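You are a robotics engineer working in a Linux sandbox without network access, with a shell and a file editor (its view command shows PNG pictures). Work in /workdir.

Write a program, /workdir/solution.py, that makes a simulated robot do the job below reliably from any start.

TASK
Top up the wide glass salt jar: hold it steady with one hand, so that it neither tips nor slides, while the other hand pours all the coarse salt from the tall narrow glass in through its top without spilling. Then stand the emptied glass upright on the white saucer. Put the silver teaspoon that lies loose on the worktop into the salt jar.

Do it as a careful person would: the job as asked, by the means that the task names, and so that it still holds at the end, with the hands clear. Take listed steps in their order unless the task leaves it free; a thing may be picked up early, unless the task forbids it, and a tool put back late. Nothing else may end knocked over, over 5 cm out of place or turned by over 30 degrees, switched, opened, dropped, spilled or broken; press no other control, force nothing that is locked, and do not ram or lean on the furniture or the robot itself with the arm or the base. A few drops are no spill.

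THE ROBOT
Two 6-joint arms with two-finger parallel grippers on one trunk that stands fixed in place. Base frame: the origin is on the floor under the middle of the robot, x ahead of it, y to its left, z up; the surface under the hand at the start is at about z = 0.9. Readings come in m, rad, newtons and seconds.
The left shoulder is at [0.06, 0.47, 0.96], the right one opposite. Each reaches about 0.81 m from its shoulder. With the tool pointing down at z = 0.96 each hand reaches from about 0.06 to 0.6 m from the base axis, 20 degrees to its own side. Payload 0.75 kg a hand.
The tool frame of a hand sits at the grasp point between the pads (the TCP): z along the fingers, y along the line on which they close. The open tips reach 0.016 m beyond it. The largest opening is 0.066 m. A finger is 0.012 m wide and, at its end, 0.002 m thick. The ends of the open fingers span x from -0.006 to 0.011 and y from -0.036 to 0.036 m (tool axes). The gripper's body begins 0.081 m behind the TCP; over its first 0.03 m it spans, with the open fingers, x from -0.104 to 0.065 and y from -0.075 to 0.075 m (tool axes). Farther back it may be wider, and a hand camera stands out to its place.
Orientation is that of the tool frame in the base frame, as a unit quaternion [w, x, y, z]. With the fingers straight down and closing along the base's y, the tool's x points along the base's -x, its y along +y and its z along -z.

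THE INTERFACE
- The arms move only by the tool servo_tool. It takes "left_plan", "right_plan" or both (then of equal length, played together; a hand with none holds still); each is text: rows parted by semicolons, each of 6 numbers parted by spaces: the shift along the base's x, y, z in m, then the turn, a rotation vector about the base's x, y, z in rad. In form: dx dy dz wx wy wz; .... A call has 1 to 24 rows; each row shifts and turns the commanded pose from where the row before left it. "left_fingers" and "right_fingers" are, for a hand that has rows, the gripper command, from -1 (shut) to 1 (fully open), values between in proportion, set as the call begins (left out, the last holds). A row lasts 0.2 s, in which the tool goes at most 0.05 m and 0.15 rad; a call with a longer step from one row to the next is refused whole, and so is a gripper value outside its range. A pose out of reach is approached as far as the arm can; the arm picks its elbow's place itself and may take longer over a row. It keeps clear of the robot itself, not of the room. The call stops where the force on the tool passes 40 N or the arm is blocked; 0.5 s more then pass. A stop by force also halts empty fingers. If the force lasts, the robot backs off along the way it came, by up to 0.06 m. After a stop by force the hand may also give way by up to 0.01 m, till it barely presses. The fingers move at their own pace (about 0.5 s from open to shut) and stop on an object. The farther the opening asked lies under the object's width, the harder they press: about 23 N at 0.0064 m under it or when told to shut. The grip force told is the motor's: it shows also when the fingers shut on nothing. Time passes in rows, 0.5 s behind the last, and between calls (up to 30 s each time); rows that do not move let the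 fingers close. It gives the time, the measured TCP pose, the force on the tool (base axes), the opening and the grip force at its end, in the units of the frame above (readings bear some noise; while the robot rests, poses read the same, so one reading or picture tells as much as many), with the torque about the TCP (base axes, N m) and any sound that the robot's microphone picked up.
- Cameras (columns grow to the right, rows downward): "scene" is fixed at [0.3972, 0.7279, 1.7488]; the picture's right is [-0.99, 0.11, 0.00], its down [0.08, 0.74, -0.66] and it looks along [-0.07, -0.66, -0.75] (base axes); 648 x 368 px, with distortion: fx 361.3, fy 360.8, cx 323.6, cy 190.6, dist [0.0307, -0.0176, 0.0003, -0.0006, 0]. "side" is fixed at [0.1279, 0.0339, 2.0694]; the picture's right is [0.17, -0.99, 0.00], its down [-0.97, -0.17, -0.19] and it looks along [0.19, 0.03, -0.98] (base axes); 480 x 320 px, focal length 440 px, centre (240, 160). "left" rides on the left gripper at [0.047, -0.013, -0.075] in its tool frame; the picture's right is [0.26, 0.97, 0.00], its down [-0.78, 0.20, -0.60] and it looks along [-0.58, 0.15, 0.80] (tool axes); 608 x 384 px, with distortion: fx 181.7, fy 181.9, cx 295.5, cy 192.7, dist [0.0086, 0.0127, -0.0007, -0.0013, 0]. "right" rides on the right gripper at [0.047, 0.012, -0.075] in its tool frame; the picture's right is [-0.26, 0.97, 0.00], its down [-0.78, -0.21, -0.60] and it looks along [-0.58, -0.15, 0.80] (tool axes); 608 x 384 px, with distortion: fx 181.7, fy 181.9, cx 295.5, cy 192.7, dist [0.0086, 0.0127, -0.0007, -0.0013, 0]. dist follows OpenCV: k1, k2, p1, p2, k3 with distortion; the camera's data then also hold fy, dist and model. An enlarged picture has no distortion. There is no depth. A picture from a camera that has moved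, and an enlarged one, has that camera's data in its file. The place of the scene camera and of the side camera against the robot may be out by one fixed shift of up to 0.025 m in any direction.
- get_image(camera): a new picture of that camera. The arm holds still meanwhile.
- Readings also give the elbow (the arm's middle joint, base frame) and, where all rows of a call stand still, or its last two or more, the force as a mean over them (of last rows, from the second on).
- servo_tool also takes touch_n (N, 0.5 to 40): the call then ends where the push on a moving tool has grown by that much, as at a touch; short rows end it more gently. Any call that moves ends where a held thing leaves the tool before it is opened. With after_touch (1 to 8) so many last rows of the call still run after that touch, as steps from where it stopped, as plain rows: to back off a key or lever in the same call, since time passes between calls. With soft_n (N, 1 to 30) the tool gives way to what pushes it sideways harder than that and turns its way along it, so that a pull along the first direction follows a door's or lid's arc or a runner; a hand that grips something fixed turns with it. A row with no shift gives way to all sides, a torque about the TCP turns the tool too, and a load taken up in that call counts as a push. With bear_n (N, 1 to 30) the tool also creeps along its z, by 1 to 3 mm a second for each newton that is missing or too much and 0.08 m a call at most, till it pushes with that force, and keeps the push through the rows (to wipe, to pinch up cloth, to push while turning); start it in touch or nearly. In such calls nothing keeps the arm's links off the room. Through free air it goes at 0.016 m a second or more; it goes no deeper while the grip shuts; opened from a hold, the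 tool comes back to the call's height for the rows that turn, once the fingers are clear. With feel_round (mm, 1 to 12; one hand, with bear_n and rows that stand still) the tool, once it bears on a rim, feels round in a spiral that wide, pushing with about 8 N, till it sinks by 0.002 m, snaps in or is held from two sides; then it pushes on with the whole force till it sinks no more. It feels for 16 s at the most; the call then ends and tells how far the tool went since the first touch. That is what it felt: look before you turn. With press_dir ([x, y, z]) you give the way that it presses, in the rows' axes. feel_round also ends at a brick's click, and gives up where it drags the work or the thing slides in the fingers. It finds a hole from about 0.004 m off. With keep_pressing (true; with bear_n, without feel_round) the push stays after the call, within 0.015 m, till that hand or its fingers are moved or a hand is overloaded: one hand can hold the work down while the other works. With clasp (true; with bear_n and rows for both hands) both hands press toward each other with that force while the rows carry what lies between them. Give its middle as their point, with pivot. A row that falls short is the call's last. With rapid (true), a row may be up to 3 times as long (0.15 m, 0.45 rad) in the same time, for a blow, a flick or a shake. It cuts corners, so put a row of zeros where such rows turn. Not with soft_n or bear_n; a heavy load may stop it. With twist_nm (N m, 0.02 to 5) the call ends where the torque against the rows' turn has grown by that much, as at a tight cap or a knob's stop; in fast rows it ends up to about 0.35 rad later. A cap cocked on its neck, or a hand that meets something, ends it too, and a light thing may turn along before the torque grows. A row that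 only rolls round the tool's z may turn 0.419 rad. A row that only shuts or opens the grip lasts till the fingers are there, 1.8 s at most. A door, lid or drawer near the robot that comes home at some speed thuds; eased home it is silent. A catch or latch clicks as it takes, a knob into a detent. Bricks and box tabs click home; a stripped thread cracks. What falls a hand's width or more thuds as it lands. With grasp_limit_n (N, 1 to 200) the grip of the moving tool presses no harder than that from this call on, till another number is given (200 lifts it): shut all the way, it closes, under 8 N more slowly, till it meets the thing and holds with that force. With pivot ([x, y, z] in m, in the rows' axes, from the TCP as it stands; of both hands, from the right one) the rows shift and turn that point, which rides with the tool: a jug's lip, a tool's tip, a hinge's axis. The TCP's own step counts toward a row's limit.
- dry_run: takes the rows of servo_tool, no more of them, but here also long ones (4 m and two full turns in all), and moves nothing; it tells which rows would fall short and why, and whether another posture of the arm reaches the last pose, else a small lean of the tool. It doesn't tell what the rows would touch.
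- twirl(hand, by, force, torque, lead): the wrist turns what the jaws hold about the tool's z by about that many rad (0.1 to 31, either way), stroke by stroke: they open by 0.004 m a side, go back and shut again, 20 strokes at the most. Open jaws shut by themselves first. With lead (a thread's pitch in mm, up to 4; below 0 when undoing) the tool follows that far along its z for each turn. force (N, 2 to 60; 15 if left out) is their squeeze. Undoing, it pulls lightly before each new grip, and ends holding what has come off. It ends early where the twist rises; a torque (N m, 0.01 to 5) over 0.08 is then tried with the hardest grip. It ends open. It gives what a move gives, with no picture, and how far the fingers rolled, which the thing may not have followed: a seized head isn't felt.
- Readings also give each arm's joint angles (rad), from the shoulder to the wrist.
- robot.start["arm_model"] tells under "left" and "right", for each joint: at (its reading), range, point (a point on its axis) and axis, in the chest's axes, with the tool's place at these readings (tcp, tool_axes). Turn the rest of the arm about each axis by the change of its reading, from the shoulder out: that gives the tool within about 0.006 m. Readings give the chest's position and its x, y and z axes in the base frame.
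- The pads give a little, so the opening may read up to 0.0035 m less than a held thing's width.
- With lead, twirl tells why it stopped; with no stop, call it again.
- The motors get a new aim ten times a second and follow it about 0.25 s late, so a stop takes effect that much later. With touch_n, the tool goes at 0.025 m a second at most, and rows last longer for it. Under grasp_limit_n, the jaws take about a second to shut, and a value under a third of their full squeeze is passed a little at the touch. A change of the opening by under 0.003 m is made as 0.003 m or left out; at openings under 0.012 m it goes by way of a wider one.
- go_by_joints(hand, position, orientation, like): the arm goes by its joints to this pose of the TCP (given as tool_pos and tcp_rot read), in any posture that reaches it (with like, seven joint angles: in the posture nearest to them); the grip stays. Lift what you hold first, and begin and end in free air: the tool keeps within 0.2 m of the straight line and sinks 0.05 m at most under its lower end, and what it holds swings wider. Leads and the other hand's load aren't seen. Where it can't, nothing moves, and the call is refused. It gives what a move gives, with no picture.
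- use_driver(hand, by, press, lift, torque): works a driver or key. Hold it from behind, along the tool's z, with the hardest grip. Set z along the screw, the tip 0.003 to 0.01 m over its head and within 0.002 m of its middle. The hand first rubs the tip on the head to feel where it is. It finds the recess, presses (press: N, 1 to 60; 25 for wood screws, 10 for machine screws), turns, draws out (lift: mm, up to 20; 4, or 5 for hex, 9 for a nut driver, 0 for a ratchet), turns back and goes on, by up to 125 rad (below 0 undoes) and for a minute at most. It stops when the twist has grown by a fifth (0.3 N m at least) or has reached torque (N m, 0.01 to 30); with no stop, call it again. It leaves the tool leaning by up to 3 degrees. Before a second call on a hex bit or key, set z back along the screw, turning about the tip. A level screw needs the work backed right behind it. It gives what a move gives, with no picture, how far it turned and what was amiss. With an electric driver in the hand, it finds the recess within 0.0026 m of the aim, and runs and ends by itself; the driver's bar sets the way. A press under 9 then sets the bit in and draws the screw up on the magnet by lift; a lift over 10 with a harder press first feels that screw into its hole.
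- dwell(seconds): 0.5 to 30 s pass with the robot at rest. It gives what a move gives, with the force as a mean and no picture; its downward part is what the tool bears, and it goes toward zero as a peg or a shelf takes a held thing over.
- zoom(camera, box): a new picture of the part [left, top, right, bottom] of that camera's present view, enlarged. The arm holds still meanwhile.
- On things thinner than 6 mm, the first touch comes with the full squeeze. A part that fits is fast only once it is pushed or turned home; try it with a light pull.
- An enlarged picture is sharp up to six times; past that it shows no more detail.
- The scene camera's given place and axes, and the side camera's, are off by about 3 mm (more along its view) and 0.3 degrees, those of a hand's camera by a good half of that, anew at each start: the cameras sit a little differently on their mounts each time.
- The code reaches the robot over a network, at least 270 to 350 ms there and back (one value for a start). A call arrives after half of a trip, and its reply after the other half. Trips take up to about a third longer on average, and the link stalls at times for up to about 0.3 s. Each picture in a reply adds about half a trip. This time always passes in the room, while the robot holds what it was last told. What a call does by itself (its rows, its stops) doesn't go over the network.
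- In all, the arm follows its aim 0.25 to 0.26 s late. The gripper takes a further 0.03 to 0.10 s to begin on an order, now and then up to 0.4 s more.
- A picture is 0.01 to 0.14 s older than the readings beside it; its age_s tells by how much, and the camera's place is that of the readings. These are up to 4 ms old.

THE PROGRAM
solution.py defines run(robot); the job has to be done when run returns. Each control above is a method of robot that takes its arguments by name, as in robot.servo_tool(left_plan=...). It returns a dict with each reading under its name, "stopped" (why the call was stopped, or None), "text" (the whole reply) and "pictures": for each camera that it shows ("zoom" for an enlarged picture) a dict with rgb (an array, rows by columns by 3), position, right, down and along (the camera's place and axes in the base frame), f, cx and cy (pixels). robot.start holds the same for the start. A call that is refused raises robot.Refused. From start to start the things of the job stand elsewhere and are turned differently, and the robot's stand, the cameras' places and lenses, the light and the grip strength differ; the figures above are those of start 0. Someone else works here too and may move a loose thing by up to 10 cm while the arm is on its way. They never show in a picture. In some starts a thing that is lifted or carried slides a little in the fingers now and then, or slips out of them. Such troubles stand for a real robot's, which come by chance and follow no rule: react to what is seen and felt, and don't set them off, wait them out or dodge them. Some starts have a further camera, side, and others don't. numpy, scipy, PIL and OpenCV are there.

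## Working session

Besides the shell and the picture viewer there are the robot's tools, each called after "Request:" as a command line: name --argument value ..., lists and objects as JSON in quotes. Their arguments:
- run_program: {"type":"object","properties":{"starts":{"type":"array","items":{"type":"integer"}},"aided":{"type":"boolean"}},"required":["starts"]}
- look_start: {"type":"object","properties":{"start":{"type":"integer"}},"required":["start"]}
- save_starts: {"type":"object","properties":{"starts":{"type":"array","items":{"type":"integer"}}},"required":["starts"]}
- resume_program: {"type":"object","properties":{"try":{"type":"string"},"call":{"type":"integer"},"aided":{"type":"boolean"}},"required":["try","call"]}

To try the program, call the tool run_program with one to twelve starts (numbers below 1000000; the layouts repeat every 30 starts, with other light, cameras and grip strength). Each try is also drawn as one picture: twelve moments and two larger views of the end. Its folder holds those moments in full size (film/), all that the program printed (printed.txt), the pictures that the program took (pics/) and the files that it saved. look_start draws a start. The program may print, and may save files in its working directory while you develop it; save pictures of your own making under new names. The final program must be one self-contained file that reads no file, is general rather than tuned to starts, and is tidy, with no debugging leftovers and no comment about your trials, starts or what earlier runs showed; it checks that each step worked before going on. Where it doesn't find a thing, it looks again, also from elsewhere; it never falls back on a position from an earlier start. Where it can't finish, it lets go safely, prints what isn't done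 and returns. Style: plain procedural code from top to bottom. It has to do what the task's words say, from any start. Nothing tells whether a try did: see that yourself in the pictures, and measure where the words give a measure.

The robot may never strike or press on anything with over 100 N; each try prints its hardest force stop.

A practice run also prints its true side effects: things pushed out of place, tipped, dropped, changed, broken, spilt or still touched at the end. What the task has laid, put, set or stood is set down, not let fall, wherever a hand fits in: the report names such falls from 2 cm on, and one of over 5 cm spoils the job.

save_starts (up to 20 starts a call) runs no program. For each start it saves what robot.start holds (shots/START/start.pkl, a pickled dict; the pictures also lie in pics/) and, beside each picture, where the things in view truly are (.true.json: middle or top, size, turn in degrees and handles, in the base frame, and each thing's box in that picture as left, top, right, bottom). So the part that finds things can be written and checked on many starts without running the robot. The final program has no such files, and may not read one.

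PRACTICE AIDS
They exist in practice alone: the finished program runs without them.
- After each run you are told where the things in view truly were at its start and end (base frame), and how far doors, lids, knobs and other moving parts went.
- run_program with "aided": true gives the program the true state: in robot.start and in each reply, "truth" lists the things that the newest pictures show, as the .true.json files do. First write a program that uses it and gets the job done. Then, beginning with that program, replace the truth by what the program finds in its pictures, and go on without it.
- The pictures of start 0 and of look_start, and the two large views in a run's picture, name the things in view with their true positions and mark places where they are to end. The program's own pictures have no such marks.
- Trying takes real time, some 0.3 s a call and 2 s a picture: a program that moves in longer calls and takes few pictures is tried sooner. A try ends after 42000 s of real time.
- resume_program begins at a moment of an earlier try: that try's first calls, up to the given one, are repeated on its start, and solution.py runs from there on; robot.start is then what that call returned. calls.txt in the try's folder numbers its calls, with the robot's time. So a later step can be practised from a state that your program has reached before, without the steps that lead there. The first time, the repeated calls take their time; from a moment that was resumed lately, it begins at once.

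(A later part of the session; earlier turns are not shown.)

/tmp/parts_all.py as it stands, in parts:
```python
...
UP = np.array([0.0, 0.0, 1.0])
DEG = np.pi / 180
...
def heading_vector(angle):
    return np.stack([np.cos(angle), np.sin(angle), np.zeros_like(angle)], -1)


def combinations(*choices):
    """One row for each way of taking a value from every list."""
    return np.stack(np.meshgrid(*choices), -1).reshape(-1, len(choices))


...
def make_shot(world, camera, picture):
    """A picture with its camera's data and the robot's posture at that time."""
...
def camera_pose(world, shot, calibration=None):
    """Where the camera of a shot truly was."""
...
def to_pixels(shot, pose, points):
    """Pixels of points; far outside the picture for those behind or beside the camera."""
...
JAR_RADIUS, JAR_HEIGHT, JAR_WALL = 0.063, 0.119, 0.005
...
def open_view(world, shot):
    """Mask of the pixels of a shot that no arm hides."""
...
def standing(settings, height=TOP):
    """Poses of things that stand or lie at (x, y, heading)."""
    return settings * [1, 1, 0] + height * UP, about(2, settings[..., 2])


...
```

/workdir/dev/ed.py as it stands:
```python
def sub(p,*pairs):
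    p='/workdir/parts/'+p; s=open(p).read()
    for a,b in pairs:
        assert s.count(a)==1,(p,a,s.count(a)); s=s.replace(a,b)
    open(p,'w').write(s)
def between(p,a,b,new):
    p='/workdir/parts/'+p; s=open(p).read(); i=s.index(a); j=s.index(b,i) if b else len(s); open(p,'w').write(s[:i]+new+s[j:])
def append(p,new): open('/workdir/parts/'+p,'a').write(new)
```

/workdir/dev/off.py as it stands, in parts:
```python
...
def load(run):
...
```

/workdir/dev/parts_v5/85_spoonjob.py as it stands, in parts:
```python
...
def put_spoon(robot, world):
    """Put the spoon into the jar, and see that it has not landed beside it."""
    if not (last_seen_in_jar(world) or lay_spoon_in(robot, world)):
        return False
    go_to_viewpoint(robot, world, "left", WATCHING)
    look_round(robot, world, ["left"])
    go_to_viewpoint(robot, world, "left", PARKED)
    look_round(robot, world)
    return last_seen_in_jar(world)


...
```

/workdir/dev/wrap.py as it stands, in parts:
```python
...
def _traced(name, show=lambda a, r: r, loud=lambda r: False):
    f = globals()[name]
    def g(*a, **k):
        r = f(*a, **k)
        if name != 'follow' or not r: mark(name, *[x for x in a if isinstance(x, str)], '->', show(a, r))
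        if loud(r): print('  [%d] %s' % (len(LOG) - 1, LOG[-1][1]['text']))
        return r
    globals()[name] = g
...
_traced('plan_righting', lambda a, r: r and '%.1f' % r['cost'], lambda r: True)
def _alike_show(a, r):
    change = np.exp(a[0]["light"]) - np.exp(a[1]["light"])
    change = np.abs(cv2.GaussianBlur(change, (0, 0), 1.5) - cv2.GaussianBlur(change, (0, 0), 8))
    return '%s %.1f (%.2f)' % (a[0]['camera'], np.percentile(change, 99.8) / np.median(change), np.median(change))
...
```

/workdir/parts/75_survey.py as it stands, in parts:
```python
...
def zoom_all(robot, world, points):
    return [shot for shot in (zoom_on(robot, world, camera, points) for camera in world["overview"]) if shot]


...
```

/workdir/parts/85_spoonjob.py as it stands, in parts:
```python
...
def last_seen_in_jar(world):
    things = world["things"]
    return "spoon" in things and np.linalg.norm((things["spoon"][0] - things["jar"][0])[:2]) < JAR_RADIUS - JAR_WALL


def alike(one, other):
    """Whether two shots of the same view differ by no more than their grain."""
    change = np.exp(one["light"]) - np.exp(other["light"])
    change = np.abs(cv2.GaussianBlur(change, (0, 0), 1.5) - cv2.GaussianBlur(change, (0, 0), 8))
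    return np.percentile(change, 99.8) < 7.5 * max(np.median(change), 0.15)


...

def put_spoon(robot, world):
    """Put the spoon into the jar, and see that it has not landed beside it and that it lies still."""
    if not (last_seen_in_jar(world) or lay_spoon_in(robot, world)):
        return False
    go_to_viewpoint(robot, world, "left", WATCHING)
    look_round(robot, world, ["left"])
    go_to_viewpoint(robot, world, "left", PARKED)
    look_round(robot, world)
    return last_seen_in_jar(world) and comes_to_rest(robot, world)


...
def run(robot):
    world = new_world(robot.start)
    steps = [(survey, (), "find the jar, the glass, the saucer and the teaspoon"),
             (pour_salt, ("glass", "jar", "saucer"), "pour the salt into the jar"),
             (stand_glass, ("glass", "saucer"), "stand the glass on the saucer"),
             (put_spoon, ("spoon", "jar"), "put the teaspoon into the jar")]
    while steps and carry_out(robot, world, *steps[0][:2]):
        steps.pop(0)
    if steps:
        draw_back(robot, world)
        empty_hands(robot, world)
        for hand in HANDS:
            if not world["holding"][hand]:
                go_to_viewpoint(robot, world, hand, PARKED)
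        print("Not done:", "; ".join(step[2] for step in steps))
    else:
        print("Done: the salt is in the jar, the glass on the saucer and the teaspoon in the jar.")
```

```bash
cd /workdir/dev; python3 - <<'E'
from ed import between,sub
between('85_spoonjob.py','def alike(','def put_spoon(','''def stirred(world, one, other):
    """Whether anything inside the jar differs between two shots of the same view by more than their grain."""
    change = np.exp(one["light"]) - np.exp(other["light"])
    change = np.abs(cv2.GaussianBlur(change, (0, 0), 1.5) - cv2.GaussianBlur(change, (0, 0), 8))
    rim = world["things"]["jar"][0] + JAR_HEIGHT * UP + JAR_RADIUS * heading_vector(np.arange(36) * 10 * DEG)
    mouth = np.zeros(change.shape, np.float32)
    cv2.fillConvexPoly(mouth, np.rint(to_pixels(other, camera_pose(world, other), rim)).astype(np.int32), 1)
    return np.mean(change * mouth * open_view(world, other) > 7.5 * max(np.median(change), 0.15)) > 0.002


def comes_to_rest(robot, world):
    """Watch the jar till the spoon no longer slides or sinks in the salt; False if it keeps moving."""
    corners = world["things"]["jar"][0] + combinations([-0.07, 0.07], [-0.07, 0.07], [0, JAR_HEIGHT])
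    shots = zoom_all(robot, world, corners)
    for _ in range(8):
        robot.dwell(seconds=15)
        before, shots = shots, zoom_all(robot, world, corners)
        if not any(stirred(world, *pair) for pair in zip(before, shots)):
            return True
    return False


''')
sub('85_spoonjob.py',
('''see that it has not landed beside it and that it lies still."""''','''see that it has not landed beside it."""'''),
('''    return last_seen_in_jar(world) and comes_to_rest(robot, world)
''','''    if not last_seen_in_jar(world):
        return False
    world["loose"].remove("spoon")
    return True
'''),
('''             (put_spoon, ("spoon", "jar"), "put the teaspoon into the jar")]''','''             (put_spoon, ("spoon", "jar"), "put the teaspoon into the jar"),
             (comes_to_rest, ("jar",), "see the teaspoon come to rest")]'''))
s=open('wrap.py').read(); open('wrap.py','w').write(s[:s.index('def _alike_show')]+"_traced('stirred', loud=lambda r: True)\n")
E
cat > t_stir.py <<'E'
from off import *
import json
def frac(world,one,other):
    change = np.exp(one["light"]) - np.exp(other["light"])
    change = np.abs(cv2.GaussianBlur(change, (0, 0), 1.5) - cv2.GaussianBlur(change, (0, 0), 8))
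    rim = world["things"]["jar"][0] + JAR_HEIGHT * UP + JAR_RADIUS * heading_vector(np.arange(36) * 10 * DEG)
    mouth = np.zeros(change.shape, np.float32)
    cv2.fillConvexPoly(mouth, np.rint(to_pixels(other, camera_pose(world, other), rim)).astype(np.int32), 1)
    m=mouth*open_view(world,other)
    return '%.4f(%.2f)'%(np.mean(change*m>7.5*max(np.median(change),0.15)),m.mean()),m
def pics(run):
    for f in sorted(glob.glob('/workdir/runs/%s/pics/*zoom.png'%run),key=lambda f:int(f.split('/')[-1].split('_')[0])):
        j=json.load(open(f[:-4]+'.json')); j['rgb']=cv2.imread(f)[...,::-1]; yield f,j
L,w,shots=load('037_start136'); w['things']=L[-1][3]['things']
print('036 (creeping, then still)')
S=[make_shot(w,'side' if j['position'][2]>1.9 else 'scene',j) for f,j in pics('036_start136')]
S=[s for s in S if s['camera']==S[-1]['camera'] and np.allclose(s['centre'],S[-1]['centre'])]
print(S[-1]['camera'],S[-1]['focal'],[frac(w,a,b)[0] for a,b in zip(S,S[1:])])
ims=[]
for run,jar in (('038_start200',(0.39,0.175)),('038_start207',(0.437,0.213)),('038_start211',(0.336,0.173))):
    w['calibration']=w['calibration']*0; w['things']['jar']=standing(np.r_[jar,0]); last={}; out=[]
    for f,j in pics(run):
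        key=(round(j['f']),round(j['cx']),round(j['cy'])); s=make_shot(w,'side' if j['position'][2]>1.9 else 'scene',j)
        if key in last and int(f.split('/')[-1].split('_')[0])>243 and j['f']>1500:
            t,m=frac(w,last[key],s); out.append(t[:6])
            if len(out)==1: ims.append((j['rgb'][...,::-1]*(0.5+0.5*m[...,None])).astype(np.uint8))
        last[key]=s
    print(run,' '.join(out[:44]))
cv2.imwrite('/workdir/v/m1.png',np.hstack([cv2.resize(i,(500,287)) for i in ims]))
E
python3 t_stir.py
```

```text
036 (creeping, then still)
scene [1987.1 1987.1] ['0.0098(0.18)', '0.0030(0.18)', '0.0044(0.18)', '0.0041(0.18)', '0.0056(0.18)', '0.0033(0.18)', '0.0033(0.18)', '0.0020(0.18)', '0.0089(0.18)', '0.0154(0.18)', '0.0000(0.18)', '0.0000(0.18)', '0.0000(0.18)', '0.0000(0.18)', '0.0000(0.18)']
038_start200 0.0000 0.0003 0.0000 0.0000 0.0000 0.0002 0.0000 0.0000 0.0000 0.0000 0.0000 0.0001 0.0000 0.0000 0.0000 0.0000 0.0000 0.0000 0.0000 0.0000 0.0024 0.0429 0.0000 0.0000 0.0000 0.0000 0.0000 0.0000 0.0000 0.0001 0.0000 0.0000 0.0000 0.0000 0.0000 0.0000 0.0000 0.0000 0.0000 0.0000 0.0000 0.0000 0.0029 0.0411
038_start207 0.0000 0.0002 0.0000 0.0002 0.0000 0.0001 0.0000 0.0000 0.0000 0.0000 0.0000 0.0000
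038_start211 0.0000 0.0000 0.0000 0.0000 0.0000 0.0000 0.0000 0.0000 0.0000 0.0000 0.0000 0.0000 0.0000 0.0000 0.0000 0.0000 0.0000 0.0000 0.0000 0.0000 0.0011 0.0178 0.0000 0.0000 0.0000 0.0000 0.0000 0.0000 0.0000 0.0000 0.0000 0.0000 0.0000 0.0000 0.0000 0.0000 0.0000 0.0000 0.0000 0.0000 0.0000 0.0000 0.0009 0.0147
```

View /workdir/v/m1.png

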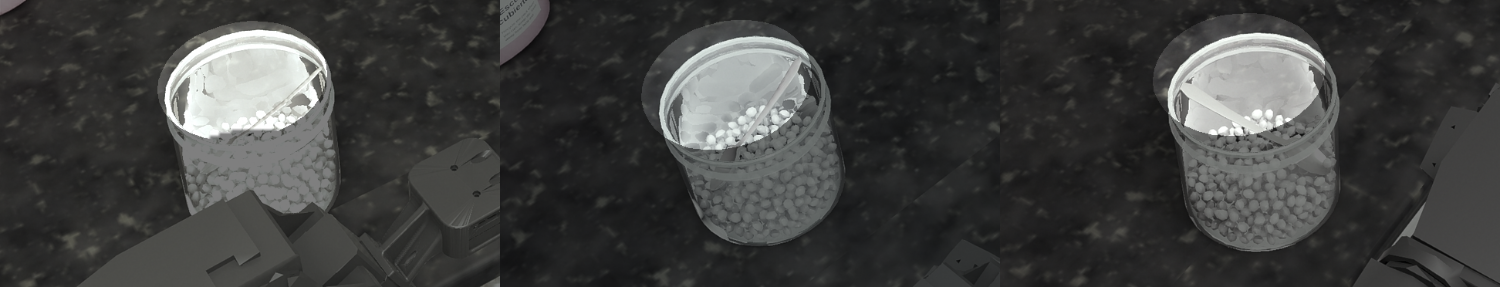

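```bash
cd /workdir/dev; python3 - <<'E'
from ed import sub
sub('85_spoonjob.py',('0.15)) > 0.002','0.15)) > 0.001'),('world["loose"].remove("spoon")','world["loose"] -= {"spoon"}'))
E
cd ..; awk 'length>120' parts/*.py; ./build.sh final; sed -n '/^def last_seen_in_jar/,/^# -.*the job/p' solution.py; sed -n '/^def run/,$p' solution.py
```

```text
1759 solution.py
def last_seen_in_jar(world):
    things = world["things"]
    return "spoon" in things and np.linalg.norm((things["spoon"][0] - things["jar"][0])[:2]) < JAR_RADIUS - JAR_WALL


def stirred(world, one, other):
    """Whether anything inside the jar differs between two shots of the same view by more than their grain."""
    change = np.exp(one["light"]) - np.exp(other["light"])
    change = np.abs(cv2.GaussianBlur(change, (0, 0), 1.5) - cv2.GaussianBlur(change, (0, 0), 8))
    rim = world["things"]["jar"][0] + JAR_HEIGHT * UP + JAR_RADIUS * heading_vector(np.arange(36) * 10 * DEG)
    mouth = np.zeros(change.shape, np.float32)
    cv2.fillConvexPoly(mouth, np.rint(to_pixels(other, camera_pose(world, other), rim)).astype(np.int32), 1)
    return np.mean(change * mouth * open_view(world, other) > 7.5 * max(np.median(change), 0.15)) > 0.001


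def comes_to_rest(robot, world):
    """Watch the jar till the spoon no longer slides or sinks in the salt; False if it keeps moving."""
    corners = world["things"]["jar"][0] + combinations([-0.07, 0.07], [-0.07, 0.07], [0, JAR_HEIGHT])
    shots = zoom_all(robot, world, corners)
    for _ in range(8):
        robot.dwell(seconds=15)
        before, shots = shots, zoom_all(robot, world, corners)
        if not any(stirred(world, *pair) for pair in zip(before, shots)):
            return True
    return False


def put_spoon(robot, world):
    """Put the spoon into the jar, and see that it has not landed beside it."""
    if not (last_seen_in_jar(world) or lay_spoon_in(robot, world)):
        return False
    go_to_viewpoint(robot, world, "left", WATCHING)
    look_round(robot, world, ["left"])
    go_to_viewpoint(robot, world, "left", PARKED)
    look_round(robot, world)
    if not last_seen_in_jar(world):
        return False
    world["loose"] -= {"spoon"}
    return True


# ---------------------------------------------------------------- the job
def run(robot):
    world = new_world(robot.start)
    steps = [(survey, (), "find the jar, the glass, the saucer and the teaspoon"),
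             (pour_salt, ("glass", "jar", "saucer"), "pour the salt into the jar"),
             (stand_glass, ("glass", "saucer"), "stand the glass on the saucer"),
             (put_spoon, ("spoon", "jar"), "put the teaspoon into the jar"),
             (comes_to_rest, ("jar",), "see the teaspoon come to rest")]
    while steps and carry_out(robot, world, *steps[0][:2]):
        steps.pop(0)
    if steps:
        draw_back(robot, world)
        empty_hands(robot, world)
        for hand in HANDS:
            if not world["holding"][hand]:
                go_to_viewpoint(robot, world, hand, PARKED)
        print("Not done:", "; ".join(step[2] for step in steps))
    else:
        print("Done: the salt is in the jar, the glass on the saucer and the teaspoon in the jar.")
```

Request:
run_program --starts '[200,211]' --aided false

```text
start 200: the program ran to its end; ended at 499 s after 205 calls; force stops 0; side effects: none; picture: runs/039_start200/film.png
truly, at the start (base frame, m): salt jar middle [0.389, 0.175, 0.959], turned -33.0 degrees; beer glass middle [0.472, -0.084, 0.963], turned -27.0 degrees; saucer middle [0.317, -0.139, 0.907], turned -158.0 degrees; long teaspoon middle [0.532, 0.287, 0.904], turned -92.0 degrees; oven function knob middle [0.262, -0.573, 0.8], turned to 0.0 degrees (shut 0.0, open 180.0); oven temperature knob middle [0.262, -0.643, 0.8], turned to 0.0 degrees (shut 0.0, open 275.0); saucepan middle [0.451, -0.752, 0.967], turned 75.0 degrees; dishwasher start button middle [0.238, -0.309, 0.783], slid to -0.0 (shut 0.0, open 0.002); slotted turner middle [0.635, -0.425, 0.951], turned -49.0 degrees; washer programme dial middle [0.192, 0.691, 0.793], turned to 0.0 degrees (shut 0.0, open 270.0); front left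 ring knob middle [0.262, -0.723, 0.8], turned to 0.0 degrees (shut 0.0, open 240.0)
truly, at the end (base frame, m): salt jar middle [0.39, 0.174, 0.959], turned -31.0 degrees; beer glass middle [0.319, -0.139, 0.969], turned -35.0 degrees; saucer middle [0.317, -0.139, 0.907], turned -158.0 degrees; long teaspoon middle [0.394, 0.169, 0.975], turned -143.0 degrees; dishwasher half load button middle [0.238, -0.211, 0.783], slid to -0.0 (shut 0.0, open 0.002); dishwasher power button middle [0.238, 0.163, 0.783], slid to -0.0 (shut 0.0, open 0.002); dishwasher delay button middle [0.238, -0.174, 0.783], slid to -0.0 (shut 0.0, open 0.002); dishwasher eco button middle [0.238, 0.119, 0.783], slid to -0.0 (shut 0.0, open 0.002); dishwasher start button middle [0.238, -0.309, 0.783], slid to -0.0 (shut 0.0, open 0.002); dishwasher auto button middle [0.238, 0.087, 0.783], slid to -0.0 (shut 0.0, open 0.002); dishwasher intensive button middle [0.238, 0.055, 0.783], slid to -0.0 (shut 0.0, open 0.002); dishwasher quick button middle [0.238, 0.023, 0.783], slid to -0.0 (shut 0.0, open 0.002)
truly, parts that move: oven function knob turns from 0 (shut) to 180 (open) degrees: 0 at the start, 0 to 0 on the way, 0 at the end; oven temperature knob turns from 0 (shut) to 275 (open) degrees: 0 at the start, 0 to 0 on the way, 0 at the end; dishwasher start button slides from 0 (shut) to 2 (open) mm: -0 at the start, -0 to -0 on the way, -0 at the end; washer programme dial turns from 0 (shut) to 270 (open) degrees: 0 at the start, 0 to 0 on the way, 0 at the end; front left ring knob turns from 0 (shut) to 240 (open) degrees: 0 at the start, 0 to 0 on the way, 0 at the end; tongs arm turns from 0 (shut) to 18 (open) degrees: 0.2 at the start, 0.2 to 0.2 on the way, 0.2 at the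 end; dishwasher auto button slides from 0 (shut) to 2 (open) mm: -0 at the start, -0 to -0 on the way, -0 at the end; dishwasher intensive button slides from 0 (shut) to 2 (open) mm: -0 at the start, -0 to -0 on the way, -0 at the end
Done: the salt is in the jar, the glass on the saucer and the teaspoon in the jar.

start 211: the program ran to its end; ended at 525 s after 213 calls; force stops 0; side effects: none; picture: runs/039_start211/film.png
truly, at the start (base frame, m): salt jar middle [0.335, 0.172, 0.959], turned 21.0 degrees; beer glass middle [0.499, -0.251, 0.963], turned 30.0 degrees; saucer middle [0.298, -0.284, 0.907], turned 60.0 degrees; long teaspoon middle [0.385, 0.362, 0.904], turned -63.0 degrees; dishwasher start button middle [0.238, -0.359, 0.783], slid to -0.0 (shut 0.0, open 0.002); washer programme dial middle [0.192, 0.641, 0.793], turned to 0.0 degrees (shut 0.0, open 270.0); slotted turner middle [0.635, -0.475, 0.951], turned -49.0 degrees; saucepan middle [0.451, -0.802, 0.967], turned 75.0 degrees
truly, at the end (base frame, m): salt jar middle [0.337, 0.173, 0.959], turned 21.0 degrees; beer glass middle [0.301, -0.287, 0.969], turned 23.0 degrees; saucer middle [0.298, -0.284, 0.907], turned 60.0 degrees; long teaspoon middle [0.336, 0.173, 0.978], turned -158.0 degrees; dishwasher delay button middle [0.238, -0.224, 0.783], slid to -0.0 (shut 0.0, open 0.002); dishwasher power button middle [0.238, 0.113, 0.783], slid to -0.0 (shut 0.0, open 0.002); dishwasher eco button middle [0.238, 0.069, 0.783], slid to -0.0 (shut 0.0, open 0.002); dishwasher start button middle [0.238, -0.359, 0.783], slid to -0.0 (shut 0.0, open 0.002); dishwasher auto button middle [0.238, 0.037, 0.783], slid to -0.0 (shut 0.0, open 0.002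); dishwasher quick button middle [0.238, -0.027, 0.783], slid to -0.0 (shut 0.0, open 0.002); dishwasher intensive button middle [0.238, 0.005, 0.783], slid to -0.0 (shut 0.0, open 0.002)
truly, parts that move: dishwasher start button slides from 0 (shut) to 2 (open) mm: -0 at the start, -0 to -0 on the way, -0 at the end; washer programme dial turns from 0 (shut) to 270 (open) degrees: 0 at the start, 0 to 0 on the way, 0 at the end; dishwasher eco button slides from 0 (shut) to 2 (open) mm: -0 at the start, -0 to -0 on the way, -0 at the end; dishwasher auto button slides from 0 (shut) to 2 (open) mm: -0 at the start, -0 to -0 on the way, -0 at the end; dishwasher power button slides from 0 (shut) to 2 (open) mm: -0 at the start, -0 to -0 on the way, -0 at the end; dishwasher intensive button slides from 0 (shut) to 2 (open) mm: -0 at the start, -0 to -0 on the way, -0 at the end; dishwasher quick button slides from 0 (shut) to 2 (open) mm: -0 at the start, -0 to -0 on the way, -0 at the end; tongs arm turns from 0 (shut) to 18 (open) degrees: 0.2 at the start, 0.2 to 0.2 on the way, 0.2 at the end
Done: the salt is in the jar, the glass on the saucer and the teaspoon in the jar.
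```

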